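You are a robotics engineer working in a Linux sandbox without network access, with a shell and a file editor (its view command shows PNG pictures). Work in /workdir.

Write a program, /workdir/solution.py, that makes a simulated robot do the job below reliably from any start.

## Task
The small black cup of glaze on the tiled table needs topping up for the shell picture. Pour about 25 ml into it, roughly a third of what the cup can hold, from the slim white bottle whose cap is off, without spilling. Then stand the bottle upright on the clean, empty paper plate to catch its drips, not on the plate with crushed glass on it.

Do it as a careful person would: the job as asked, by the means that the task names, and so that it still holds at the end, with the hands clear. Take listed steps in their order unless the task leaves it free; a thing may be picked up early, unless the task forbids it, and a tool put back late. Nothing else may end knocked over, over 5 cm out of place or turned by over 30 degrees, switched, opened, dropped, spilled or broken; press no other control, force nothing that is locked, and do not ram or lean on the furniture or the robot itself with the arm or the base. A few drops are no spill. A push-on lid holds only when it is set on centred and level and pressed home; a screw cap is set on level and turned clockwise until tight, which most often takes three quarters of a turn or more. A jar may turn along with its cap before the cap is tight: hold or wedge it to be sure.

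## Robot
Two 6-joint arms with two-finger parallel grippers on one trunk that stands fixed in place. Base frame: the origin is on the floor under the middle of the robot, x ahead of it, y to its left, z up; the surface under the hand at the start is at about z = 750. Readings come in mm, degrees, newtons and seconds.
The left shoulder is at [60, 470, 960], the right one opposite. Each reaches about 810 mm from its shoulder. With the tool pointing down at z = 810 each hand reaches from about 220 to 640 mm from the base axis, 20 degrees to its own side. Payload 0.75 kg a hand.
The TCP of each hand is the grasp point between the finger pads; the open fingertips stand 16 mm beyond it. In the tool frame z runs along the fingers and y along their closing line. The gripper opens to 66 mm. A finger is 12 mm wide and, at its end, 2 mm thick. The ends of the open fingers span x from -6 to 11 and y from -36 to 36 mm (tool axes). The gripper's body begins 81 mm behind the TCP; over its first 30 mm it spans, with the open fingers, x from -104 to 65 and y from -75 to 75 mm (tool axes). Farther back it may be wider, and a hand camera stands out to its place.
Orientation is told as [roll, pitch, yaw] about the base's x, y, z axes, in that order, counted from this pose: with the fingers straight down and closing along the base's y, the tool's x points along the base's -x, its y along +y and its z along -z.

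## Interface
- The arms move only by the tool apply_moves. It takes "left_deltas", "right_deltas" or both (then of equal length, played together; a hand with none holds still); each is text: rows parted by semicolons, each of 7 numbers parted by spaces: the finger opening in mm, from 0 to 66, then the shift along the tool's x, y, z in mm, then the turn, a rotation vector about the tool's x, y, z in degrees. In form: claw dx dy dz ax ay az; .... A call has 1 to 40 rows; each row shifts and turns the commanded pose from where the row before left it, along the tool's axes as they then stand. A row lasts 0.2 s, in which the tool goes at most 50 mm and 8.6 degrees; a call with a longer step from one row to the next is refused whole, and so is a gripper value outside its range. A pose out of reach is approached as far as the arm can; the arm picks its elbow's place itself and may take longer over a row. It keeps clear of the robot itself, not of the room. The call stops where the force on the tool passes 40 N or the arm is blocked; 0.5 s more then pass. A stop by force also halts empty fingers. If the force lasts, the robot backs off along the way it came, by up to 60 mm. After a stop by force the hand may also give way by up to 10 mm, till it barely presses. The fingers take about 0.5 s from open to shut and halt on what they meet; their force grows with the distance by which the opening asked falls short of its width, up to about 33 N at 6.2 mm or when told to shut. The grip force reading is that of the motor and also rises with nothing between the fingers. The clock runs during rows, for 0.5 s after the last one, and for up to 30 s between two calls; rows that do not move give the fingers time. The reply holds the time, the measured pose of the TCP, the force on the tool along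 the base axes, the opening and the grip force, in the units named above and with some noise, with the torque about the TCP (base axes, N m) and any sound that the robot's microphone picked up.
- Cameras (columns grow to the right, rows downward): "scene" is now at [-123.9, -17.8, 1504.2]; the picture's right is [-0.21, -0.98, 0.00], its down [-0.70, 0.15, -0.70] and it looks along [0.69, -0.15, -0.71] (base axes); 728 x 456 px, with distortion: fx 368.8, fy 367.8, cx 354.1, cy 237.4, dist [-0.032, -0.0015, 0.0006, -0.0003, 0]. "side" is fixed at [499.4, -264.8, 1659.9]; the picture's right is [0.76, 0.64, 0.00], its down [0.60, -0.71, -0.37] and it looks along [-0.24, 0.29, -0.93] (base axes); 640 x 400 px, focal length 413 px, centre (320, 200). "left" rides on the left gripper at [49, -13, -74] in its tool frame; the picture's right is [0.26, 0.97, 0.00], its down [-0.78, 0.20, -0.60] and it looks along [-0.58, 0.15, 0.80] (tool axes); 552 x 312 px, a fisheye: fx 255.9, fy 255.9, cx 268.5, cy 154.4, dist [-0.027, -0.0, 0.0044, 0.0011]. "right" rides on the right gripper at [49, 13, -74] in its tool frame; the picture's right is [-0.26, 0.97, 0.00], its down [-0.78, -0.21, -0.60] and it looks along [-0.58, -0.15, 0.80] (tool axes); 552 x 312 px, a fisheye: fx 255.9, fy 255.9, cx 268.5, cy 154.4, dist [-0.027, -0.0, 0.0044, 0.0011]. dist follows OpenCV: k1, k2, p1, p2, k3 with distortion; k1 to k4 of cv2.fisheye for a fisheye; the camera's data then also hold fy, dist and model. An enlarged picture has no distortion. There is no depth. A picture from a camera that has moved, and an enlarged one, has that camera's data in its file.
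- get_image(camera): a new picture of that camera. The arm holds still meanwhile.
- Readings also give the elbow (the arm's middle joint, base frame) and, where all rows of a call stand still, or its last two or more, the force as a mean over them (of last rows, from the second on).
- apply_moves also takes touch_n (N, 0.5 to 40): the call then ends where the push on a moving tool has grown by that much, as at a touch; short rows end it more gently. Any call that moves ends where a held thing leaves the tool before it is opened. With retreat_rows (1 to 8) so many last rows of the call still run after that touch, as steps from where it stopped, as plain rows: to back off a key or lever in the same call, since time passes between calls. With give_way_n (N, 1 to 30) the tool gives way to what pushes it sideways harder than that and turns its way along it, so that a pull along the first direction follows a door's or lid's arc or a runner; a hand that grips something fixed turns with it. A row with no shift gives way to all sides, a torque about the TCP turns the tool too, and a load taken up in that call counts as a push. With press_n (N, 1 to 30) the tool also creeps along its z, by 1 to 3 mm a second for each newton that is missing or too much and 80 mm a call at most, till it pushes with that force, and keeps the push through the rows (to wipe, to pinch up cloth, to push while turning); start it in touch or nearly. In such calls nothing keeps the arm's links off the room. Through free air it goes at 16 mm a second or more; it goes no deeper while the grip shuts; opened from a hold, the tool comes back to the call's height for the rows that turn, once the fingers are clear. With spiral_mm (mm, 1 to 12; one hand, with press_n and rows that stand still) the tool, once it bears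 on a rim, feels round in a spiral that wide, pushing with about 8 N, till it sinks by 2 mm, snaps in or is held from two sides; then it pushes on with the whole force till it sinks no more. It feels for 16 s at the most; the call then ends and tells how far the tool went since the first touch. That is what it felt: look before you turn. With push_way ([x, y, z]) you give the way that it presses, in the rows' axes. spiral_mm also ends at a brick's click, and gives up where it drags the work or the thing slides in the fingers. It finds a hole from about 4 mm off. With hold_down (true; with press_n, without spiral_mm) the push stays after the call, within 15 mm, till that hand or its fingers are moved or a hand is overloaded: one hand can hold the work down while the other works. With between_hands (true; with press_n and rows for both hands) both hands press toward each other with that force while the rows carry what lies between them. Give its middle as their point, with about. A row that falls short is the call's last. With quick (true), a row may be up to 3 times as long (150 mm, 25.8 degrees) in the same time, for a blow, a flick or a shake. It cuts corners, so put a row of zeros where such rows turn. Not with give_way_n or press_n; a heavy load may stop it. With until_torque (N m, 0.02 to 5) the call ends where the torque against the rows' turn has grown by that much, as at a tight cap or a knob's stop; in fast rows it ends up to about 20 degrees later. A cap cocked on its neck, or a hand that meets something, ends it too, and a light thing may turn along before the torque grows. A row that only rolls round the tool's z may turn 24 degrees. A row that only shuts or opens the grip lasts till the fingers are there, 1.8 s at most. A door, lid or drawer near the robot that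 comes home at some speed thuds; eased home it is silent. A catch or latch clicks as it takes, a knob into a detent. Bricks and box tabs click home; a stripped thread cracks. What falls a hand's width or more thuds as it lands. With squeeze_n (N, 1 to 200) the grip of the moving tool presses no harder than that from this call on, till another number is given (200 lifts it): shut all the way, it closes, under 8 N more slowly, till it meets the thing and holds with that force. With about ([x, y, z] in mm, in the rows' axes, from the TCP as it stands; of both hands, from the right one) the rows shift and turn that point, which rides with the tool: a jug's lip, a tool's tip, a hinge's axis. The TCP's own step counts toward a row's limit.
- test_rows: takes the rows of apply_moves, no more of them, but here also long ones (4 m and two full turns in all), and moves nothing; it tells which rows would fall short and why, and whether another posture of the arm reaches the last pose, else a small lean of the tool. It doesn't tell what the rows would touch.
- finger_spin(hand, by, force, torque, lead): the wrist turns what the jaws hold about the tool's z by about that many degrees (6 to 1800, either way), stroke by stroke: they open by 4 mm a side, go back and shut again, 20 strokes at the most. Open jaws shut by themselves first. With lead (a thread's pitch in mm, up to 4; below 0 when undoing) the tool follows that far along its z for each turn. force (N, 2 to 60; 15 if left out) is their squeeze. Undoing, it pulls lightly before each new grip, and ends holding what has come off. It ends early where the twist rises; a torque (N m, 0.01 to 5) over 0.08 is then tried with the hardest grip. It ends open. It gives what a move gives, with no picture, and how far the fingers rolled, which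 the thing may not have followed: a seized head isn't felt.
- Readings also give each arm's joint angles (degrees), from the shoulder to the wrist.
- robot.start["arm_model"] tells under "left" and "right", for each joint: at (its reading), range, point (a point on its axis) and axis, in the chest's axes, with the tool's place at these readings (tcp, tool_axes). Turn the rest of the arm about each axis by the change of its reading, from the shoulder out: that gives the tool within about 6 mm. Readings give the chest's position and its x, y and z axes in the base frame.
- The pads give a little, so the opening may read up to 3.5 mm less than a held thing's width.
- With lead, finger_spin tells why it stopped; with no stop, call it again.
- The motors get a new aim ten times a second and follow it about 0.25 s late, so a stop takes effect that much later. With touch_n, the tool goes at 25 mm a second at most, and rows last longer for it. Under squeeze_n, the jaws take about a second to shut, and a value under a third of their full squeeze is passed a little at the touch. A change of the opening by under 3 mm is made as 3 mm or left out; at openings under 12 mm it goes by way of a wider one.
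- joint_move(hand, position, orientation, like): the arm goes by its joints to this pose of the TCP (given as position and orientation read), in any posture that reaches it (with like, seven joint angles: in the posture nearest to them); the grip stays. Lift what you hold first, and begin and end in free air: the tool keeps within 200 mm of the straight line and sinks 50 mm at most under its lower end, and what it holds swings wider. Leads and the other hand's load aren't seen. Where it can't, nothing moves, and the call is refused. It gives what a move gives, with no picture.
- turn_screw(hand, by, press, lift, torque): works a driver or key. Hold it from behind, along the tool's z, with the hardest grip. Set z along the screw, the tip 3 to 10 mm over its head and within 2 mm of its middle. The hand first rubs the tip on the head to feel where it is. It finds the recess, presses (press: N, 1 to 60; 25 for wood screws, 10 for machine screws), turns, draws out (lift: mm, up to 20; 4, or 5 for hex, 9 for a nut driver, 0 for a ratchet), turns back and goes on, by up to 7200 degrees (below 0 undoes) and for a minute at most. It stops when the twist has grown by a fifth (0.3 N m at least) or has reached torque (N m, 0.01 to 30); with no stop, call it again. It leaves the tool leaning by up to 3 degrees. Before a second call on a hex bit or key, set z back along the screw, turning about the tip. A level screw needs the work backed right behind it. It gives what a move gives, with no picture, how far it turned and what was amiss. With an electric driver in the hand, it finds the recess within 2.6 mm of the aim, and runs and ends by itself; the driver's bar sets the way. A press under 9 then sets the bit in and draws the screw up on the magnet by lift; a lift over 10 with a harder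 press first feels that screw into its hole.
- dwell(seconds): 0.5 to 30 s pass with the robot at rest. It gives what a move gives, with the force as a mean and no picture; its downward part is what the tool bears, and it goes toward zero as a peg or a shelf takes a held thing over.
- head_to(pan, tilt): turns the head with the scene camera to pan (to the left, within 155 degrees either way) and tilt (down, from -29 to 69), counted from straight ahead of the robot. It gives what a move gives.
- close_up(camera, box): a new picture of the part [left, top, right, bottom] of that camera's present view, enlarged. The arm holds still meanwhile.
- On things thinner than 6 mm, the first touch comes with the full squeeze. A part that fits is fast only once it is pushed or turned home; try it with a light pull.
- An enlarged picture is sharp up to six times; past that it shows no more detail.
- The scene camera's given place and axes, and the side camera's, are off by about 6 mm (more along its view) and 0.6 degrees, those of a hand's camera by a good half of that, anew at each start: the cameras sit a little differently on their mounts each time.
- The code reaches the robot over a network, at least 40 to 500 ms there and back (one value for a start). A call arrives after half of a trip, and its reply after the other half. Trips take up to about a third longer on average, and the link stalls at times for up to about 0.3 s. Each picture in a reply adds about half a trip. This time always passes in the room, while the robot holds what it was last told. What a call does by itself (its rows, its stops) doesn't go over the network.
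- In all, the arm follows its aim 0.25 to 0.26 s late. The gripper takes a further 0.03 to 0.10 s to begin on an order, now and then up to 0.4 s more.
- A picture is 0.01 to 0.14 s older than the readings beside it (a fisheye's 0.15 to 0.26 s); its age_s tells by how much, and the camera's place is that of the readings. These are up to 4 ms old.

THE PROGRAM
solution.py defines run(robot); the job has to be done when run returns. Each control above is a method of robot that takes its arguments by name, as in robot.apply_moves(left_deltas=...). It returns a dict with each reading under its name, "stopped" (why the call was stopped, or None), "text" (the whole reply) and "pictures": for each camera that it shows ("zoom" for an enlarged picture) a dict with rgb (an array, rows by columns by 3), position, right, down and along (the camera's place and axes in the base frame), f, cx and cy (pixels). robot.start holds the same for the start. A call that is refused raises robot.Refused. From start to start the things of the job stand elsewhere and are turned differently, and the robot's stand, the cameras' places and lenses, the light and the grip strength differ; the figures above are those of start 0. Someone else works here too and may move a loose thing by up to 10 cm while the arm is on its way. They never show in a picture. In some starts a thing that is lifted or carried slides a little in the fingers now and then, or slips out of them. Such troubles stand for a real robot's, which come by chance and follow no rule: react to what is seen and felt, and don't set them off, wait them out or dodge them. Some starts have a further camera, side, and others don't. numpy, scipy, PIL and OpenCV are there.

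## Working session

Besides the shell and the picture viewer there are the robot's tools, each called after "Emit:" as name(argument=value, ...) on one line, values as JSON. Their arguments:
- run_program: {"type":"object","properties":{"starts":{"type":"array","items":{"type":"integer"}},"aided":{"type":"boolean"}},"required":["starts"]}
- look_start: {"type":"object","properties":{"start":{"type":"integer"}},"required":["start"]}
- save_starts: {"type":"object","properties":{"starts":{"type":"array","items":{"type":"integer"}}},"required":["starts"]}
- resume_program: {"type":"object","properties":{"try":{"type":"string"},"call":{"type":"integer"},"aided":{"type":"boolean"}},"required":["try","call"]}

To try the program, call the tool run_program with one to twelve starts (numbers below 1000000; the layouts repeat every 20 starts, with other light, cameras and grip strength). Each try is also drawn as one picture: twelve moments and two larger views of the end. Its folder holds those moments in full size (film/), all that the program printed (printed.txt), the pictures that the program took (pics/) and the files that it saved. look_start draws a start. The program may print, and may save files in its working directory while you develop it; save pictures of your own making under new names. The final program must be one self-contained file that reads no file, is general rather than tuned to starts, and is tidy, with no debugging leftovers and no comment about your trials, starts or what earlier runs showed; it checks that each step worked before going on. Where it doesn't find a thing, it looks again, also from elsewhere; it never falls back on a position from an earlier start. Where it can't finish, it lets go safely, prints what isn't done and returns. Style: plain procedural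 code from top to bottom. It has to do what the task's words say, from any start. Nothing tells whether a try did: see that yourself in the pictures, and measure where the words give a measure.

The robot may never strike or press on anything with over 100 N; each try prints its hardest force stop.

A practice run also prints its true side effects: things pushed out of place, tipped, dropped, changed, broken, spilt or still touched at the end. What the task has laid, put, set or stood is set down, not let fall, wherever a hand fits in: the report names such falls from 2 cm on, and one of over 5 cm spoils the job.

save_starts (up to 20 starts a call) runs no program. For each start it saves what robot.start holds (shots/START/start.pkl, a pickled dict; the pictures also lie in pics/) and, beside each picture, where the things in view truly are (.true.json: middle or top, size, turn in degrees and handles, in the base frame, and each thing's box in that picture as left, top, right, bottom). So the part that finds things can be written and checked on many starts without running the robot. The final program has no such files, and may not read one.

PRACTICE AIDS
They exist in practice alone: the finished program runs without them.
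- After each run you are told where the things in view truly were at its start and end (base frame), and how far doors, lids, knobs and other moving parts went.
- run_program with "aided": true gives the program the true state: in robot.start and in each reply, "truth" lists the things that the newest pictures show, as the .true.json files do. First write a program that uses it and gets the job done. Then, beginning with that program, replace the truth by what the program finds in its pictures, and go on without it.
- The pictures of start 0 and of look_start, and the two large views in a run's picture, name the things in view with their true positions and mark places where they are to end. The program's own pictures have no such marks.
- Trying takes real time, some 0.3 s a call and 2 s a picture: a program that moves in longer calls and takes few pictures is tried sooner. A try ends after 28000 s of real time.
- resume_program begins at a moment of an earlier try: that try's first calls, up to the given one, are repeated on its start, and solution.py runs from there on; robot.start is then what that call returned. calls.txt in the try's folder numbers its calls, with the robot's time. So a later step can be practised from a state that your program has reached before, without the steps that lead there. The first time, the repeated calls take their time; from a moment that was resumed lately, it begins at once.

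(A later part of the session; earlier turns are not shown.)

View /workdir/runs/010_start3/film.png

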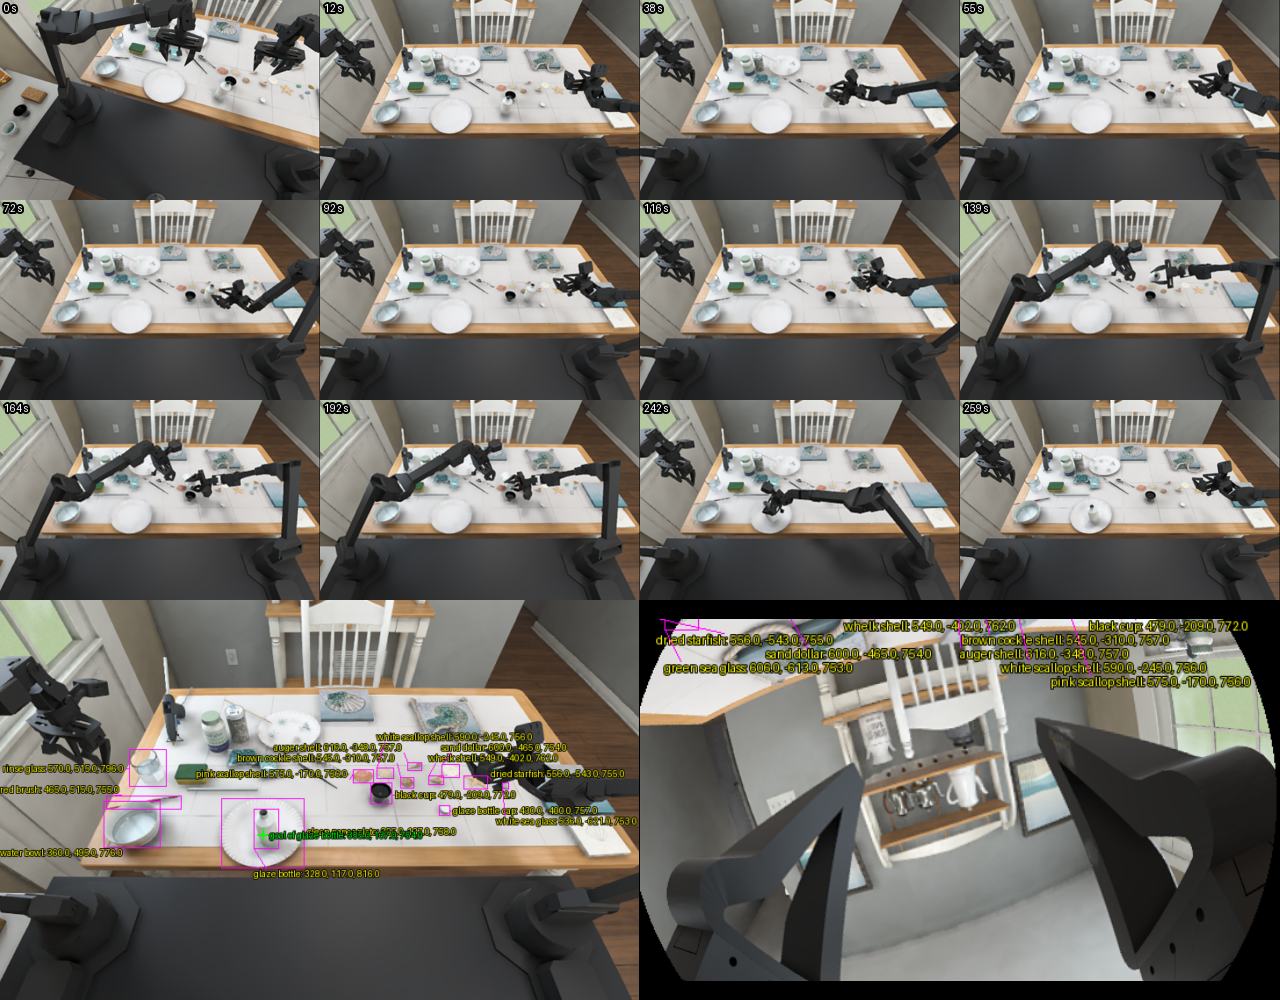

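```bash
cd /workdir && wc -l dev/main.py dev/wrap.py && sed -n 1,330p dev/main.py
```

```text
  861 dev/main.py
   66 dev/wrap.py
  927 total
"""Pour about 25 ml of glaze into the black cup, then stand the bottle on the clean paper plate.

Things are found by fitting their outlines to the pictures. The arm's readings are only a first
guess of where the hand is, so the grasp, the aim over the cup and the set-down are all steered by
what the cameras see, and the amount is read from the level of the glaze in the cup.
Lengths are in mm, angles in degrees, places in the base frame.
"""
import time
import warnings
from types import SimpleNamespace

import cv2
import numpy as np
from scipy.spatial.transform import Rotation

WANTED_ML, NEAR_ENOUGH_ML = 25, 3.5
TABLE_Z = 750
UP = np.array([0., 0., 1.])
SHOULDER = {'left': np.array([60., 470., 960.]), 'right': np.array([60., -470., 960.])}
TOOL_DOWN = np.diag([-1., 1., -1.])
LEFT_CAMERA = np.array([49., -13., -74.])
UPPER_ARM, FOREARM, WRIST_TO_TCP, ELBOW_OFFSET_DEG, SHOULDER_LIMIT_DEG = 305.9, 300., 200., 11.3, 70.

# Round things: the wall as (radius, height) points, the wall pieces whose sides show as edges, and
# the circles that show as edges.
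BOTTLE = dict(name='open glaze bottle', wall=[(23, 0), (26.05, 4), (26.05, 104), (11, 116), (11, 130)],
              sides=[1, 2, 3], rings=[(25.8, 2.5), (26.05, 104), (11, 116)], mouth=(9.9, 130))
CUP = dict(name='black cup', wall=[(19.8, 0), (26.7, 40), (31.2, 41.5), (31.2, 44)],
           sides=[0], rings=[(19.6, 1.5), (31.2, 42.8)], mouth=(27.2, 44))
PLATE = dict(name='clean paper plate', wall=[(82, 0), (115, 16)], sides=[], rings=[], mouth=(115, 16))
CUP_FLOOR_RADIUS, CUP_TAPER = 19.2, 0.183
PLATE_FLOOR, PLATE_ROOM = 1, 52    # height of its floor; how far off its middle the bottle stands flat

GRIP_HEIGHT, GRIP_PITCH, POUR_PITCH = 86, 20, 25
GRIP_SWING = 12                    # the hand points this far off the arm's line, so the wrist stays bent
CARRY_Z = TABLE_Z + 205
MOST_TILT = 102
TILT_PER_ROLL = np.cos(np.radians(GRIP_PITCH)) * np.cos(np.radians(POUR_PITCH))


class GiveUp(Exception):
    """The job cannot be finished."""


class Slipped(Exception):
    """The bottle has left the fingers."""


# ---------------------------------------------------------------- geometry

def unit(v):
    return v / np.linalg.norm(v, axis=-1, keepdims=True)


def rotation(vector):
    return Rotation.from_rotvec(np.asarray(vector, float), degrees=True).as_matrix()


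def turn_vector(matrix):
    return Rotation.from_matrix(matrix).as_rotvec(degrees=True)


def angle(a, b):
    return np.degrees(np.arctan2(np.linalg.norm(np.cross(a, b)), a @ b))


def align(a, b):
    """The smallest rotation that turns direction a into direction b."""
    return rotation(unit(np.cross(a, b) + 1e-12) * angle(a, b))


def tool_frame(heading, pitch, roll=0.):
    """Tool axes for fingers that point along a heading and pitch down from the level."""
    return rotation([0, 0, heading]) @ rotation([0, pitch - 90, 0]) @ TOOL_DOWN @ rotation([0, 0, roll])


def bearing(hand, point):
    x, y, _ = point - SHOULDER[hand]
    return np.degrees(np.arctan2(y, x))


def arm_angles(hand, position, frame):
    """Shoulder tilt and forearm tilt from the vertical for a pose, or None if it is too far."""
    wrist = position - WRIST_TO_TCP * frame[:, 2] - SHOULDER[hand]
    span = np.linalg.norm(wrist)
    if span > UPPER_ARM + FOREARM - 4:
        return None
    at_shoulder = np.degrees(np.arccos((UPPER_ARM**2 + span**2 - FOREARM**2) / (2 * UPPER_ARM * span)))
    at_wrist = np.degrees(np.arccos((FOREARM**2 + span**2 - UPPER_ARM**2) / (2 * FOREARM * span)))
    return angle(UP, wrist) - at_shoulder - ELBOW_OFFSET_DEG, angle(UP, wrist) + at_wrist


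def in_reach(hand, position, frame):
    angles = arm_angles(hand, position, frame)
    return angles is not None and angles[0] < SHOULDER_LIMIT_DEG - 1.5


# ---------------------------------------------------------------- fitting outlines to pictures

def project(view, points):
    local = (points - view['position']) @ np.array([view['right'], view['down'], view['along']]).T
    x, y = local[..., 0] / local[..., 2], local[..., 1] / local[..., 2]
    k = view.get('dist')
    if view.get('model') == 'fisheye':
        off_axis = np.hypot(local[..., 0], local[..., 1]) + 1e-9
        t = np.arctan2(off_axis, local[..., 2])
        t = t * (1 + k[0] * t**2 + k[1] * t**4 + k[2] * t**6 + k[3] * t**8)
        x, y = local[..., 0] * t / off_axis, local[..., 1] * t / off_axis
    elif k is not None:
        r2 = x * x + y * y
        gain = 1 + k[0] * r2 + k[1] * r2**2 + k[4] * r2**3
        x, y = (x * gain + 2 * k[2] * x * y + k[3] * (r2 + 2 * x * x),
                y * gain + 2 * k[3] * x * y + k[2] * (r2 + 2 * y * y))
    return np.stack([view['f'] * x + view['cx'], view.get('fy', view['f']) * y + view['cy']], -1)


def pixels_per_mm(view, point):
    return view['f'] / np.linalg.norm(point - view['position'])


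def facing(view, base, axis):
    """A round thing's own axes, as rows: x toward the camera, z along its axis."""
    to_eye = view['position'] - base
    x = unit(to_eye - axis * np.sum(to_eye * axis, -1, keepdims=True))
    return np.stack([x, np.cross(axis, x), axis + 0 * x], -2)


def pixels(view, points, base, axis):
    """Where points given in a thing's own axes show in the picture."""
    return project(view, base[..., None, :] + points @ facing(view, base, axis))


def circle(radius, height, count):
    a = (np.arange(count) + 0.5) * 2 * np.pi / count
    return np.c_[radius * np.cos(a), radius * np.sin(a), height + 0 * a], np.c_[-np.sin(a), np.cos(a), 0 * a]


def outline(view, shape, base, axis, gap):
    """Points and tangents, in the thing's own axes, of those of its edges that the camera sees."""
    eye = facing(view, base, axis) @ (view['position'] - base)
    wall = np.array(shape['wall'], float)
    pieces = []
    for i in shape['sides']:
        (r0, h0), (r1, h1) = wall[i:i + 2]
        c = (r0 + (r1 - r0) * (eye[2] - h0) / (h1 - h0)) / eye[0]
        if abs(c) < 0.9:
            count = max(2, int(np.hypot(r1 - r0, h1 - h0) / gap))
            t = (np.arange(count)[:, None] + 0.5) / count
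            for side in (-1, 1):
                a, b = [np.array([r * c, side * r * np.sqrt(1 - c * c), h]) for r, h in wall[i:i + 2]]
                pieces.append((a + t * (b - a), unit(b - a) + 0 * t))
    top = shape['mouth'] if eye[2] > wall[-1, 1] else wall[-1]
    pieces += [circle(r, h, int(2 * np.pi * r / gap)) for r, h in [*shape['rings'], top]]
    points, tangents = map(np.vstack, zip(*pieces))
    rays = points[:, None] + unit(eye - points)[:, None] * np.arange(2., 80, 2)[:, None]
    hidden = np.hypot(rays[..., 0], rays[..., 1]) < np.interp(rays[..., 2], wall[:, 1], wall[:, 0], 0, 0) - 0.3
    return points[~hidden.any(1)], tangents[~hidden.any(1)]


def edge_pixels(view, points, tangents, base, axis):
    """Pixels of edge points and the edges' normals there."""
    at = pixels(view, points, base, axis)
    along = unit(pixels(view, points + 0.2 * tangents, base, axis) - at)
    return at, along[..., ::-1] * [1, -1]


def tones(view):
    """The picture with its colour differences smoothed and strengthened."""
    image = view['rgb'].astype(np.float32)
    grey = image.mean(2, keepdims=True)
    return grey + 1.5 * cv2.GaussianBlur(image - grey, (0, 0), 1.0)


def sample(image, at):
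    values = cv2.remap(image, at.reshape(len(at), -1, 2).astype(np.float32), None, cv2.INTER_LINEAR,
                       borderMode=cv2.BORDER_REPLICATE)
    return values.reshape(at.shape[:-1] + image.shape[2:])


def edge_maps(view, scale):
    """For twelve directions, how cleanly an edge runs that way at each pixel, whatever its contrast."""
    image = cv2.resize(tones(view), None, fx=scale, fy=scale, interpolation=cv2.INTER_AREA)
    image = cv2.GaussianBlur(image, (0, 0), 0.7)
    gx, gy = cv2.Scharr(image, -1, 1, 0) / 32, cv2.Scharr(image, -1, 0, 1) / 32
    strength = np.sqrt((gx * gx + gy * gy).mean(2))
    noise = max(0.3, 1.2 * np.percentile(strength, 30))
    y, x = np.mgrid[-4:5, -4:5]
    maps = []
    for a in np.arange(12) * np.pi / 12:
        c, s = float(np.cos(a)), float(np.sin(a))
        stroke = np.exp(-(x * c + y * s)**2 / 0.5 - (y * c - x * s)**2 / 8)
        stroke /= stroke.sum()
        across = np.sqrt((cv2.filter2D(gx * c + gy * s, -1, stroke)**2).mean(2))
        maps.append((across / (cv2.filter2D(strength, -1, stroke) + noise))**3)
    return maps


def match(view, maps, scale, slack, edges, bases, axes):
    """How well the edges match the picture, within slack pixels, for each of many places."""
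    disc = cv2.getStructuringElement(cv2.MORPH_ELLIPSE, (2 * slack + 1, 2 * slack + 1))
    maps = np.array([cv2.GaussianBlur(cv2.dilate(m, disc), (0, 0), 0.3 + 0.4 * slack) for m in maps])
    scores = []
    for i in range(0, len(bases), 4000):
        at, normals = edge_pixels(view, *edges, bases[i:i + 4000], axes[i:i + 4000])
        way = np.round(np.arctan2(normals[..., 1], normals[..., 0]) * 12 / np.pi).astype(int) % 12
        x, y = np.floor((at + 0.5) * scale).astype(int).transpose(2, 0, 1)
        shown = (x >= 0) & (x < maps.shape[2]) & (y >= 0) & (y < maps.shape[1])
        scores.append(np.where(shown, maps[way, y * shown, x * shown], 0.15).mean(1))
    return np.concatenate(scores)


def search(view, shape, base, axis, shift, lean):
    """The best matching place within shift and lean of a guess, found from coarse to fine."""
    random = np.random.default_rng(0)
    half = shape['wall'][-1][1] / 2
    middles, axes = (base + half * axis)[None], axis[None]
    scale = min(1, 0.9 / pixels_per_mm(view, middles[0]))
    maps, edges = edge_maps(view, scale), outline(view, shape, base, axis, 5)
    tries = 30000 if np.max(shift) > 15 else 5000
    for slack, spread, count in ((2, 1, tries), (1, 0.2, tries // 3), (0, 0.07, tries // 4), (0, 0.03, tries // 6)):
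        parent = random.integers(len(middles), size=count)
        steps = random.uniform(-spread, spread, (2, count, 3))
        middles = np.vstack([middles, middles[parent] + steps[0] * shift])
        axes = np.vstack([axes, unit(axes[parent] + steps[1] * np.radians(lean))])
        best = np.argsort(-match(view, maps, scale, slack, edges, middles - half * axes, axes))[:40]
        middles, axes = middles[best], axes[best]
    return middles[0] - half * axes[0], axes[0]


def nearest_edges(image, at, normals, reach):
    """For each pixel, the distance along its normal to a nearby edge, and a weight for that edge."""
    offsets = np.arange(-reach - 1, reach + 1.01, 0.5)
    tangents = normals[:, ::-1] * [1, -1]
    profiles = sample(image, at[:, None, None] + offsets[:, None, None] * normals[:, None, None]
                      + np.arange(-3., 4)[:, None] * tangents[:, None, None]).mean(2)
    slope = np.sqrt(((profiles[:, 2:] - profiles[:, :-2])**2).mean(2))
    inner, offsets = slope[:, 1:-1], offsets[2:-2]
    peaks = (inner >= slope[:, 2:]) & (inner > slope[:, :-2])
    best = (peaks * inner / (inner + 2.5) * np.exp(-0.5 * (offsets / reach)**2)).argmax(1)
    before, peak, after = (slope[np.arange(len(at)), best + i] for i in range(3))
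    distance = offsets[best] + np.clip(0.25 * (before - after) / (before - 2 * peak + after - 1e-6), -0.25, 0.25)
    shown = (at > 2).all(1) & (at < np.array(image.shape[1::-1]) - 3).all(1)
    return distance, peaks.any(1) * shown * peak**2 / (peak**2 + 1.5**2)


def refine(view, shape, base, axis):
    """Pull a nearly right outline onto the picture's edges; quality is the share of it that fits."""
    half = shape['wall'][-1][1] / 2
    middle, sideways = base + half * axis, facing(view, base, axis)[:2]
    image = cv2.GaussianBlur(tones(view), (0, 0), 0.8)

    def placed(change):
        leaned = unit(axis + 0.1 * change[3:] @ sideways)
        return middle + 15 * change[:3] - half * leaned, leaned

    change = np.zeros(5)
    for reach in np.array([2.5, 2, 1.5, 1.2, 1, 1, 1]) * pixels_per_mm(view, middle):
        points, tangents = outline(view, shape, *placed(change), 2)
        at, normals = edge_pixels(view, points, tangents, *placed(change))
        distance, weight = nearest_edges(image, at, normals, max(2, round(reach)))
        slopes = np.stack([np.sum((pixels(view, points, *placed(change + 1e-3 * e)) - at) * normals, 1) * 1e3
                           for e in np.eye(5)], 1)
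        step = np.zeros(5)
        for _ in range(6):
            trust = weight / (1 + ((distance - slopes @ step) / max(0.5, 0.25 * reach))**2)**2
            step = np.linalg.solve(slopes.T @ (slopes * trust[:, None]) + np.eye(5),
                                   slopes.T @ (trust * distance) - change)
        change = change + step
    base, axis = placed(change)
    return SimpleNamespace(view=view, base=base, axis=axis, quality=trust.mean())


def fit(view, shape, base, axis, shift, lean):
    """The thing as the picture shows it: at the guess, or elsewhere within shift and lean if that fits better."""
    starts = (base, axis), search(view, shape, base, axis, np.asarray(shift, float), lean)
    return max((refine(view, shape, *start) for start in starts), key=lambda seen: seen.quality)


def brightness(seen, points):
    grey = cv2.GaussianBlur(seen.view['rgb'].astype(np.float32).mean(2), (0, 0), 1.0)
    return sample(grey, pixels(seen.view, points, seen.base, seen.axis))


def looks_right(shape, seen):
    """A black inside for the cup, an open mouth on a white shoulder for the bottle, a bare floor for the plate."""
    table = np.percentile(seen.view['rgb'], 70)
    if shape is CUP:
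        wall = circle(26.3, 40, 36)[0]
        return seen.quality > 0.25 and np.median(brightness(seen, wall[wall[:, 0] < -8])) < 0.25 * table
    if shape is BOTTLE:
        shoulder = np.median(brightness(seen, circle(20, 109, 36)[0]))
        mouth = brightness(seen, circle(6, 130, 12)[0]).min()
        return seen.quality > 0.2 and shoulder > 0.7 * table and mouth < 0.6 * shoulder
    floor = brightness(seen, np.vstack([circle(r, PLATE_FLOOR, r)[0] for r in range(4, 76, 4)]))
    specks = np.mean(abs(floor / np.median(floor) - 1) > 0.2)
    return seen.quality > 0.15 and np.median(floor) > 0.7 * table and specks < 0.02


def glaze_ml(cup):
    """The glaze in the cup, from where its surface meets the black wall; None if that doesn't show."""
    grey = np.log(cv2.GaussianBlur(cup.view['rgb'].astype(np.float32).mean(2), (0, 0), 0.9) + 8)
    eye = facing(cup.view, cup.base, cup.axis) @ (cup.view['position'] - cup.base)
    rim_radius, rim_height = CUP['mouth']
    heights = np.arange(2, rim_height - 3, 0.1)
    radii = CUP_FLOOR_RADIUS + CUP_TAPER * heights
    far_side = circle(1, 0, 120)[0][38:82]
    shores = radii[:, None, None] * far_side + heights[:, None, None] * UP
    at_rim = shores + (eye - shores) * ((rim_height - heights) / (eye[2] - heights))[:, None, None]
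    shown = np.hypot(at_rim[..., 0], at_rim[..., 1]) < rim_radius - 1.5
    glaze, wall = (sample(grey, pixels(cup.view, shores + d * far_side, cup.base, cup.axis)) for d in (-0.8, 0.8))
    contrast = np.sum(np.clip(glaze - wall, 0, 1.5) * shown, 1) / np.maximum(shown.sum(1), 20)
    if contrast.max() < 0.25:
        return None
    weights = np.maximum(contrast - 0.7 * contrast.max(), 0) * (abs(heights - heights[contrast.argmax()]) < 2)
    radius = weights @ radii / weights.sum()
    return np.pi / (3 * CUP_TAPER) * (radius**3 - CUP_FLOOR_RADIUS**3) / 1000


def tilt_to_pour(tilt, ml):
    """The tilt at which so much more has run out of a bottle whose glaze stands at the lip at this tilt."""
    x, y, h = np.mgrid[-25:25:1., -25:25:2., 2:130:1.] + 0.5
    radii, heights = np.array(BOTTLE['wall'], float).T
    inside = np.hypot(x, y) < np.interp(h, heights, radii) - 1
    lip_radius, lip_height = BOTTLE['mouth']
    runs_out_at = np.degrees(np.arctan2(lip_height - h[inside], x[inside] + lip_radius))
    still_in = np.sort(runs_out_at[runs_out_at > tilt])
    return still_in[min(int(ml * 500), len(still_in) - 1)]


# ---------------------------------------------------------------- moving
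```

```bash
cd /workdir && sed -n 330,860p dev/main.py
```

```text
# ---------------------------------------------------------------- moving

def reading(bot, hand):
    turn = Rotation.from_euler('xyz', bot.reply[hand + '_orientation'], degrees=True).as_matrix()
    return np.array(bot.reply[hand + '_position'], float), turn @ TOOL_DOWN


def move(bot, hand, position, frame, mm=25, deg=6, rest=1, **options):
    """Command a pose, swinging round the shoulder in rows of at most mm and deg; False if it was stopped."""
    start, start_frame = bot.command[hand]
    swing = bearing(hand, position) - bearing(hand, start)
    back = rotation([0, 0, -swing])
    shift = back @ (position - SHOULDER[hand]) - (start - SHOULDER[hand])
    turn = turn_vector(start_frame.T @ back @ frame)
    count = int(max(np.linalg.norm(position - start) * 1.15 / mm, (np.linalg.norm(turn) + abs(swing)) / deg)) + 1
    rows, (here, axes) = [], bot.command[hand]
    for t in [*np.arange(1, count + 1) / count, *[1] * rest]:
        swung = rotation([0, 0, t * swing])
        there = SHOULDER[hand] + swung @ (start - SHOULDER[hand] + t * shift)
        turned = swung @ start_frame @ rotation(t * turn)
        row = [bot.opening[hand], *axes.T @ (there - here), *turn_vector(axes.T @ turned)]
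        rows.append(' '.join(f'{value:.3f}' for value in row))
        here, axes = there, turned
    for i in range(0, len(rows), 40):
        bot.reply = bot.robot.apply_moves(**{hand + '_deltas': ';'.join(rows[i:i + 40])}, **options)
        if bot.reply['stopped']:
            break
    bot.command[hand] = reading(bot, hand) if bot.reply['stopped'] else (position, frame)
    bot.views.pop(hand, None)
    if bot.grip and bot.reply['right_gripper_width'] < 35:
        raise Slipped
    return not bot.reply['stopped']


def travel(bot, hand, position, frame, **options):
    """A move through free air, tried once more if it is stopped."""
    for _ in range(2):
        if move(bot, hand, np.asarray(position, float), frame, **options):
            return
    raise GiveUp(f"the {hand} arm was stopped ({bot.reply['stopped']})")


def steer(bot, position, frame, **options):
    """Bring the right hand's readings to a pose, allowing for how far the soft arm trails its command."""
    (now, now_frame), (command, command_frame) = reading(bot, 'right'), bot.command['right']
    trail = np.clip(command - now, [-8, -8, 0], [8, 8, 14])
    travel(bot, 'right', position + trail, command_frame @ now_frame.T @ frame, **options)


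def level_frame(point, pitch=GRIP_PITCH):
    return tool_frame(bearing('right', point) + GRIP_SWING, pitch)


def park_left(bot):
    travel(bot, 'left', [330, 450, 1060], tool_frame(-20, 90), mm=40)


def point_right_forward(bot):
    """Take the right hand to the side and turn it from pointing down to level, with the wrist unrolled."""
    travel(bot, 'right', [330, -400, 1060], tool_frame(0, 90), mm=40)
    position, frame = np.array([420., -470., 1030.]), tool_frame(0, 5)
    shoulder, forearm = arm_angles('right', position, frame)
    with warnings.catch_warnings():
        warnings.simplefilter('ignore')
        orientation = Rotation.from_matrix(frame @ TOOL_DOWN).as_euler('xyz', degrees=True)
    bot.reply = bot.robot.joint_move(hand='right', position=position.tolist(), orientation=orientation.tolist(),
                                     like=[0., float(shoulder), 0., float(forearm - shoulder), 0., float(95 - forearm), 0.])
    if bot.reply['stopped']:
        raise GiveUp(f"the right arm was stopped ({bot.reply['stopped']})")
    bot.command['right'] = position, frame


def withdraw_right(bot):
    """Lift the right hand and swing it out of the head camera's view of the table, any bottle upright."""
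    pitch = grip_pitch(bot) if bot.grip else GRIP_PITCH
    position = bot.command['right'][0]
    for point in (np.r_[position[:2], max(position[2], CARRY_Z + 15)], np.array([450., -440., CARRY_Z + 15])):
        travel(bot, 'right', point, level_frame(point, pitch))


def back_off(bot):
    """Open the fingers and draw them back from around the bottle."""
    bot.grip, bot.opening['right'] = None, 66
    position, frame = bot.command['right']
    travel(bot, 'right', position, frame, rest=3)
    travel(bot, 'right', position - 70 * frame[:, 2] + 25 * UP, frame, mm=10)
    withdraw_right(bot)


def post_left_camera(bot, point):
    """Hold the left hand's camera as near and as steeply over a point as that arm reaches."""
    heading = bearing('left', point) - 8
    for elevation in (54, 50, 46, 42, 38):
        for distance in range(340, 640, 30):
            frame = tool_frame(heading, elevation + 14)
            position = point - distance * tool_frame(heading, elevation)[:, 2] - frame @ LEFT_CAMERA
            if in_reach('left', position + 15 * UP, frame):
                travel(bot, 'left', position + 15 * UP, frame, mm=35)
                travel(bot, 'left', position, frame, rest=3)
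                return True
    return False


# ---------------------------------------------------------------- finding things

def picture(bot, camera):
    bot.views[camera] = bot.robot.get_image(camera=camera)['pictures'][camera]
    return bot.views[camera]


def enlarge(bot, camera, point, radius):
    """An enlarged picture of what lies within radius of a point, or None if that is out of view."""
    whole = bot.views.get(camera) or picture(bot, camera)
    middle, half = project(whole, point), radius * pixels_per_mm(whole, point)
    size = whole['rgb'].shape[1::-1]
    low, high = np.clip(middle - half, 0, size), np.clip(middle + half, 0, size)
    if min(high - low) < 0.7 * half:
        return None
    return bot.robot.close_up(camera=camera, box=[int(v) for v in (*low, *high)])['pictures']['zoom']


def turn_head(bot, pan, tilt):
    bot.robot.head_to(pan=pan, tilt=tilt)
    bot.views.pop('scene', None)


def confirm(bot, camera, shape, spot):
    """The place of a thing that stands on the table near a spot, or None if it isn't there."""
    half = shape['wall'][-1][1] / 2
    view = enlarge(bot, camera, spot + half * UP, 140 if shape is PLATE else 110)
    if view is None:
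        return None
    seen = fit(view, shape, spot, UP, [20, 20, 8] if camera == 'scene' else [35, 35, 35], 3 if camera == 'scene' else 7)
    if not looks_right(shape, seen) or angle(seen.axis, UP) > 12:
        return None
    middle = seen.base + half * seen.axis
    if camera == 'scene':
        ray = middle - view['position']
        middle = middle + ray * (TABLE_Z + half - middle[2]) / ray[2]
    return np.r_[middle[:2], TABLE_Z]


def scan(bot, camera, shape):
    """Look over the table within the arms' reach for a thing, and check the likeliest spots closely."""
    likely = []
    for y in (-240, 240):
        middle = np.array([500., y, TABLE_Z])
        view = enlarge(bot, camera, middle + 40 * UP, 280)
        if view is None:
            continue
        scale = min(1, 0.8 / pixels_per_mm(view, middle))
        spots = middle + np.mgrid[-260:260:3., -270:270:3., 0:1].reshape(3, -1).T
        scores = match(view, edge_maps(view, scale), scale, 1, outline(view, shape, middle, UP, 6), spots, UP + 0 * spots)
        for _ in range(3):
            best = scores.argmax()
            likely.append((scores[best], spots[best]))
            scores[np.linalg.norm(spots - spots[best], axis=1) < 35] = 0
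    for _, spot in sorted(likely, key=lambda pair: -pair[0])[:4]:
        place = confirm(bot, camera, shape, spot)
        if place is not None:
            return place
    return None


def find(bot, shape):
    """Where a thing stands now: seen by the head as it is, with the view cleared, turned, or by the left hand."""
    place = scan(bot, 'scene', shape)
    if place is not None:
        return place
    park_left(bot)
    withdraw_right(bot)
    for pan, tilt in ((-18, 48), (18, 48), (0, 52)):
        turn_head(bot, pan, tilt)
        place = scan(bot, 'scene', shape)
        if place is not None:
            return place
    for y in (-120, 120):
        post_left_camera(bot, np.array([480., y, TABLE_Z + 120]))
        place = scan(bot, 'left', shape)
        park_left(bot)
        if place is not None:
            return place
    raise GiveUp(f"the {shape['name']} is not to be seen standing on the table")


# ---------------------------------------------------------------- the bottle in the hand

def note_grip(bot, base, axis):
    """Measure with the hand's camera how the bottle sits in the fingers, from a guess in the tool's axes."""
    position, frame = reading(bot, 'right')
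    seen = fit(picture(bot, 'right'), BOTTLE, position + frame @ base, frame @ axis, 14, 12)
    if seen.quality > 0.25:
        base, axis = frame.T @ (seen.base - position), frame.T @ seen.axis
    bot.grip = SimpleNamespace(base=base * [1, 0, 1], axis=unit(axis * [1, 0, 1]))


def check_grip(bot):
    note_grip(bot, bot.grip.base, bot.grip.axis)


def grip_pitch(bot):
    """The hand's pitch at which the held bottle is upright."""
    return np.degrees(np.arctan2(-bot.grip.axis[2], -bot.grip.axis[0]))


def held_bottle(bot):
    """The held bottle's waist (its axis at grip height) and axis: the readings, put right by what was seen."""
    position, frame = reading(bot, 'right')
    waist = position + frame @ (bot.grip.base + GRIP_HEIGHT * bot.grip.axis)
    return waist + bot.error_shift, bot.error_turn @ frame @ bot.grip.axis


def hand_pose(bot, waist, frame):
    """The readings at which the bottle's waist and the tool's axes are truly as given."""
    frame = bot.error_turn.T @ frame
    return waist - bot.error_shift - frame @ (bot.grip.base + GRIP_HEIGHT * bot.grip.axis), frame


def sight_bottle(bot, things, place, doubt):
    """Correct held_bottle by where the pictures show the bottle next to the thing at place; False if none does."""
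    waist, axis = held_bottle(bot)
    weights, shifts, axes = [np.eye(3) / doubt**2], [np.zeros(3)], [axis * (10 / doubt)**2]
    for camera, thing in things.items():
        level = align(thing.axis, UP) if camera == 'left' else np.eye(3)
        guess = thing.base + level.T @ (waist - GRIP_HEIGHT * axis - place)
        seen = fit(thing.view, BOTTLE, guess, level.T @ axis, doubt, doubt / 4 + 2)
        if seen.quality < 0.2:
            continue
        seen_waist = seen.base + GRIP_HEIGHT * seen.axis
        distance = np.linalg.norm(seen_waist - thing.view['position'])
        ray = (seen_waist - thing.view['position']) / distance
        weights.append((np.eye(3) - np.outer(ray, ray)) / 1.5**2 + np.outer(ray, ray) / (distance / 80)**2)
        shifts.append(place + level @ (seen_waist - thing.base) - waist)
        axes.append(level @ seen.axis * (1 - (ray @ seen.axis)**2) * 1500 / distance)
    if len(shifts) == 1:
        return False
    bot.error_shift = bot.error_shift + np.linalg.solve(sum(weights), sum(w @ s for w, s in zip(weights, shifts)))
    bot.error_turn = align(axis, unit(sum(axes))) @ bot.error_turn
    return True


# ---------------------------------------------------------------- picking up

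def reach_for(bot, place):
    """Bring the open fingers round the bottle, steered by the hand's camera; None if it isn't there."""
    frame = level_frame(place)
    behind = place + GRIP_HEIGHT * UP - 90 * frame[:, 2]
    travel(bot, 'right', np.r_[behind[:2], CARRY_Z + 10], frame)
    travel(bot, 'right', behind + 25 * UP, frame, mm=15)
    base, axis, doubt = place, UP, 45
    for gap in (60, 45, 30, -4, -4):
        seen = fit(picture(bot, 'right'), BOTTLE, base, axis, doubt, doubt / 5 + 2)
        if seen.quality < 0.25:
            return None
        base, axis, doubt = seen.base, seen.axis, 12
        position, now = reading(bot, 'right')
        upright = align(UP, axis) @ frame
        goal = base + GRIP_HEIGHT * axis - gap * upright[:, 2]
        if gap < 0 and np.all(abs(now.T @ (goal - position)) < [8, 4, 4]):
            break
        steer(bot, goal, upright, mm=10, rest=2)
    position, now = reading(bot, 'right')
    return now.T @ (base - position), now.T @ axis


def pick_up(bot):
    for _ in range(4):
        in_fingers = reach_for(bot, find(bot, BOTTLE))
        if in_fingers:
            bot.opening['right'] = 0
            travel(bot, 'right', *bot.command['right'], rest=3, squeeze_n=200)
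            if bot.reply['right_gripper_width'] > 42:
                note_grip(bot, *in_fingers)
                bot.picked_at = position, frame = bot.command['right']
                bot.error_shift, bot.error_turn = np.zeros(3), np.eye(3)
                travel(bot, 'right', np.r_[position[:2], CARRY_Z], frame, mm=12)
                check_grip(bot)
                return
        back_off(bot)
    raise GiveUp('the bottle could not be gripped')


# ---------------------------------------------------------------- pouring

def waist_over(cup, axis):
    """The waist's place that puts the tilted bottle's lip over the cup, with its foot well clear."""
    tilt, (lip_radius, lip_height) = angle(axis, UP), BOTTLE['mouth']
    sin, cos = np.sin(np.radians(tilt)), axis[2]
    to_lip = (lip_height - GRIP_HEIGHT) * sin + lip_radius * cos
    height = max(90, np.interp(tilt, [42, 52], [75, 36]) + GRIP_HEIGHT * cos + 26 * sin)
    return cup - (to_lip + 3) * unit(axis * [1, 1, 0]) + height * UP


def pour_heading(bot, cup):
    """A heading that turns the bottle's mouth toward the head, so that the hand doesn't hide the cup."""
    for swing in (40, 30, 20, GRIP_SWING):
        heading = bearing('right', cup) + max(GRIP_SWING, min(swing, 80 - bearing('right', cup)))
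        frame = tool_frame(heading, POUR_PITCH, -95)
        waist = waist_over(cup, frame @ bot.grip.axis)
        if in_reach('right', waist + 25 * unit((waist - SHOULDER['right']) * [1, 1, 0]), frame):
            return heading
    raise GiveUp('the cup is out of reach')


def watch_cup(bot, cup, earlier):
    """The cup as each camera sees it now, sought near where that camera saw it earlier."""
    cups = {}
    for camera, before in earlier.items():
        base, axis = (before.base, before.axis) if before else (cup, UP)
        view = enlarge(bot, camera, base + 80 * UP, 125)
        if view is None:
            continue
        seen = fit(view, CUP, base, axis, *((6, 1) if before else (20, 2) if camera == 'scene' else (50, 7)))
        if looks_right(CUP, seen):
            cups[camera] = seen
    return cups


def read_level(bot, cups):
    """Bring bot.poured up to date from the first camera that shows the glaze; False if none does."""
    for camera, before in cups.items():
        view = enlarge(bot, camera, before.base + 30 * UP, 90 if camera == 'scene' else 70)
        seen = view and refine(view, CUP, before.base, before.axis)
        level = glaze_ml(seen) if seen and looks_right(CUP, seen) else None
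        if level is not None:
            if bot.first_ml is None:
                bot.first_ml = level
            bot.poured = level - bot.first_ml
            return True
    return False


def tip(bot, degrees, shift=0.):
    """Tilt the bottle on by rolling the hand."""
    position, frame = bot.command['right']
    travel(bot, 'right', position + shift, frame @ rotation([0, 0, -degrees / TILT_PER_ROLL]), mm=8, deg=3, rest=0)


def tilt_until_it_flows(bot, cup, heading, cups):
    """Tilt in steps, keeping the lip over the cup, until the level rises; False if cup or bottle are lost from view."""
    frame = tool_frame(heading, POUR_PITCH, -40)
    waist = waist_over(cup, frame @ bot.grip.axis)
    travel(bot, 'right', np.r_[waist[:2], CARRY_Z], tool_frame(heading, grip_pitch(bot)), mm=20)
    travel(bot, 'right', waist + 25 * UP, frame, deg=4)
    check_grip(bot)
    doubt, start = 45, bot.poured
    for _ in range(50):
        now = watch_cup(bot, cup, cups)
        if not (sight_bottle(bot, now, cup, doubt) and read_level(bot, now)):
            return False
        if bot.poured > start + 1.5:
            return True
        cups.update(now)
        doubt = 10
        waist, axis = held_bottle(bot)
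        tilt = angle(axis, UP)
        if tilt > MOST_TILT:
            raise GiveUp('no glaze comes out of the bottle')
        on_aim = np.linalg.norm((waist_over(cup, axis) - waist)[:2]) < 9
        step = min(6, tilt_to_pour(tilt, 8) - tilt) if on_aim else 0
        tilted = rotation(-step / TILT_PER_ROLL * reading(bot, 'right')[1][:, 2]) @ axis
        tip(bot, step, waist_over(cup, tilted) - waist)
    return False


def let_flow(bot, cups):
    """Pour on until the cup, with what will still run out, has gained the wanted amount.

    Each time the stream has ended by itself, the bottle is tilted to where just the rest runs out.
    """
    history, goal, tipped_at = [], 0, bot.reply['t']
    while len(history) < 100 and read_level(bot, cups):
        now, tilt = bot.reply['t'], angle(held_bottle(bot)[1], UP)
        history.append((now, bot.poured))
        earlier = [entry for entry in history if entry[0] < now - 1.2]
        if earlier:
            rate = max(1e-3, (bot.poured - earlier[-1][1]) / (now - earlier[-1][0]))
            cycle = now - history[-2][0]
            time_left = (WANTED_ML - bot.poured) / (0.8 * rate) - (0.2 + 0.6 * cycle)
            if time_left < cycle:
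                time.sleep(max(0, time_left))
                return
            if rate < 0.3 and now > tipped_at + 2.5:
                if bot.poured > WANTED_ML - NEAR_ENOUGH_ML or tilt > MOST_TILT:
                    return
                goal = max(tilt + 0.5, tilt_to_pour(tilt, WANTED_ML + 1 - bot.poured))
        elif bot.poured > WANTED_ML - NEAR_ENOUGH_ML:
            return
        if goal - tilt > 0.3:
            tip(bot, np.clip(goal - tilt, 0.5, 2.5))
            tipped_at = bot.reply['t']
        else:
            goal = 0
            bot.reply = bot.robot.dwell(seconds=0.5)


def stop_pouring(bot):
    """Roll the bottle back a little, raise it, and only then bring it upright."""
    position, frame = bot.command['right']
    if angle(held_bottle(bot)[1], UP) > 50:
        frame = frame @ rotation([0, 0, 13])
        travel(bot, 'right', position + 28 * UP, frame, mm=20, deg=7, rest=3)
    position = np.r_[position[:2], CARRY_Z + 10]
    travel(bot, 'right', position, frame, mm=15, rest=0)
    travel(bot, 'right', position, tool_frame(np.degrees(np.arctan2(frame[1, 2], frame[0, 2])), grip_pitch(bot)), deg=5)
    check_grip(bot)


def pour(bot):
    for _ in range(5):
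        cup = find(bot, CUP)
        heading = pour_heading(bot, cup)
        cameras = ['left', 'scene'] if post_left_camera(bot, cup + CUP['mouth'][1] * UP) else ['scene']
        cups = watch_cup(bot, cup, dict.fromkeys(cameras))
        if read_level(bot, cups) and bot.poured < WANTED_ML - NEAR_ENOUGH_ML:
            if tilt_until_it_flows(bot, cup, heading, cups):
                let_flow(bot, cups)
            stop_pouring(bot)
            read_level(bot, cups)
        park_left(bot)
        if bot.poured >= WANTED_ML - NEAR_ENOUGH_ML:
            return
        withdraw_right(bot)
    raise GiveUp('the level in the cup could not be brought up')


# ---------------------------------------------------------------- setting down

def lower_until_it_stands(bot):
    """Lower the bottle in short steps until the hand no longer follows, then take the push off."""
    for _ in range(16):
        position, frame = bot.command['right']
        height = reading(bot, 'right')[0][2]
        move(bot, 'right', position - 6 * UP, frame, mm=3, rest=2, touch_n=20)
        if height - reading(bot, 'right')[0][2] < 2:
            return move(bot, 'right', bot.command['right'][0] + 5 * UP, bot.command['right'][1])
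    return False


def spot_on(bot, plate):
    """The waist's place for the bottle to stand on the plate: its middle, or as near to it as the arm reaches."""
    inward = unit((SHOULDER['right'] - plate) * [1, 1, 0])
    for offset in range(0, PLATE_ROOM + 1, 2):
        waist = plate + offset * inward + (PLATE_FLOOR + GRIP_HEIGHT) * UP
        if in_reach('right', *hand_pose(bot, waist, level_frame(waist, grip_pitch(bot)))):
            return waist
    return None


def hover_over(bot, plate):
    """Bring the bottle upright to just above the plate, steered by the head's camera; False if the plate is gone."""
    bot.error_shift, bot.error_turn = np.zeros(3), np.eye(3)
    doubt = 45
    for height in (CARRY_Z - TABLE_Z - GRIP_HEIGHT - 15, 55, 30, 18):
        waist = spot_on(bot, plate)
        if waist is None:
            waist = plate + PLATE_ROOM * unit((SHOULDER['right'] - plate) * [1, 1, 0]) + (PLATE_FLOOR + GRIP_HEIGHT) * UP
        steer(bot, *hand_pose(bot, waist + height * UP, level_frame(waist, grip_pitch(bot))), mm=20, deg=4)
        if height > 55:
            continue
        check_grip(bot)
        view = enlarge(bot, 'scene', plate + 50 * UP, 150)
        seen = fit(view, PLATE, plate, UP, [14, 14, 6], 1)
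        if seen.quality < 0.1:
            return False
        ray = seen.base - view['position']
        seen.base = seen.base + ray * (TABLE_Z - seen.base[2]) / ray[2]
        if sight_bottle(bot, {'scene': seen}, plate, doubt):
            doubt = 12
    return True


def stand_on_plate(bot):
    for _ in range(4):
        plate = find(bot, PLATE)
        if hover_over(bot, plate) and lower_until_it_stands(bot):
            back_off(bot)
            return plate
        withdraw_right(bot)
    raise GiveUp('the bottle could not be set down on the plate')


def put_back(bot):
    """Stand a bottle that is still held where it was taken from."""
    stop_pouring(bot)
    position, frame = bot.picked_at
    frame = tool_frame(np.degrees(np.arctan2(frame[1, 2], frame[0, 2])), grip_pitch(bot))
    travel(bot, 'right', np.r_[position[:2], CARRY_Z], frame)
    travel(bot, 'right', position + 20 * UP, frame, mm=12)
    lower_until_it_stands(bot)
    back_off(bot)


# ---------------------------------------------------------------- the job

def do_job(bot):
    turn_head(bot, 0, 52)
    park_left(bot)
    point_right_forward(bot)
    for _ in range(4):
        try:
            pick_up(bot)
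            if bot.poured < WANTED_ML - NEAR_ENOUGH_ML:
                pour(bot)
            plate = stand_on_plate(bot)
        except Slipped:
            print('The bottle slipped out of the fingers.')
            back_off(bot)
            park_left(bot)
            continue
        if np.linalg.norm(find(bot, BOTTLE) - plate) < PLATE_ROOM + 10:
            return
    raise GiveUp('the bottle did not stay in the fingers or on the plate')


def run(robot):
    cv2.setNumThreads(1)
    bot = SimpleNamespace(robot=robot, reply=robot.start, opening={'left': 66, 'right': 66}, views={},
                          grip=None, picked_at=None, error_shift=np.zeros(3), error_turn=np.eye(3),
                          first_ml=None, poured=0.)
    bot.command = {hand: reading(bot, hand) for hand in SHOULDER}
    try:
        do_job(bot)
        print(f'Poured about {bot.poured:.0f} ml into the cup; the bottle stands on the clean plate.')
    except (GiveUp, robot.Refused) as reason:
        print(f'Not finished: {reason}. About {bot.poured:.0f} of {WANTED_ML} ml are poured, '
              'and the bottle is not known to stand on the plate.')
        try:
            if bot.grip:
                put_back(bot)
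        except (GiveUp, Slipped, robot.Refused):
```

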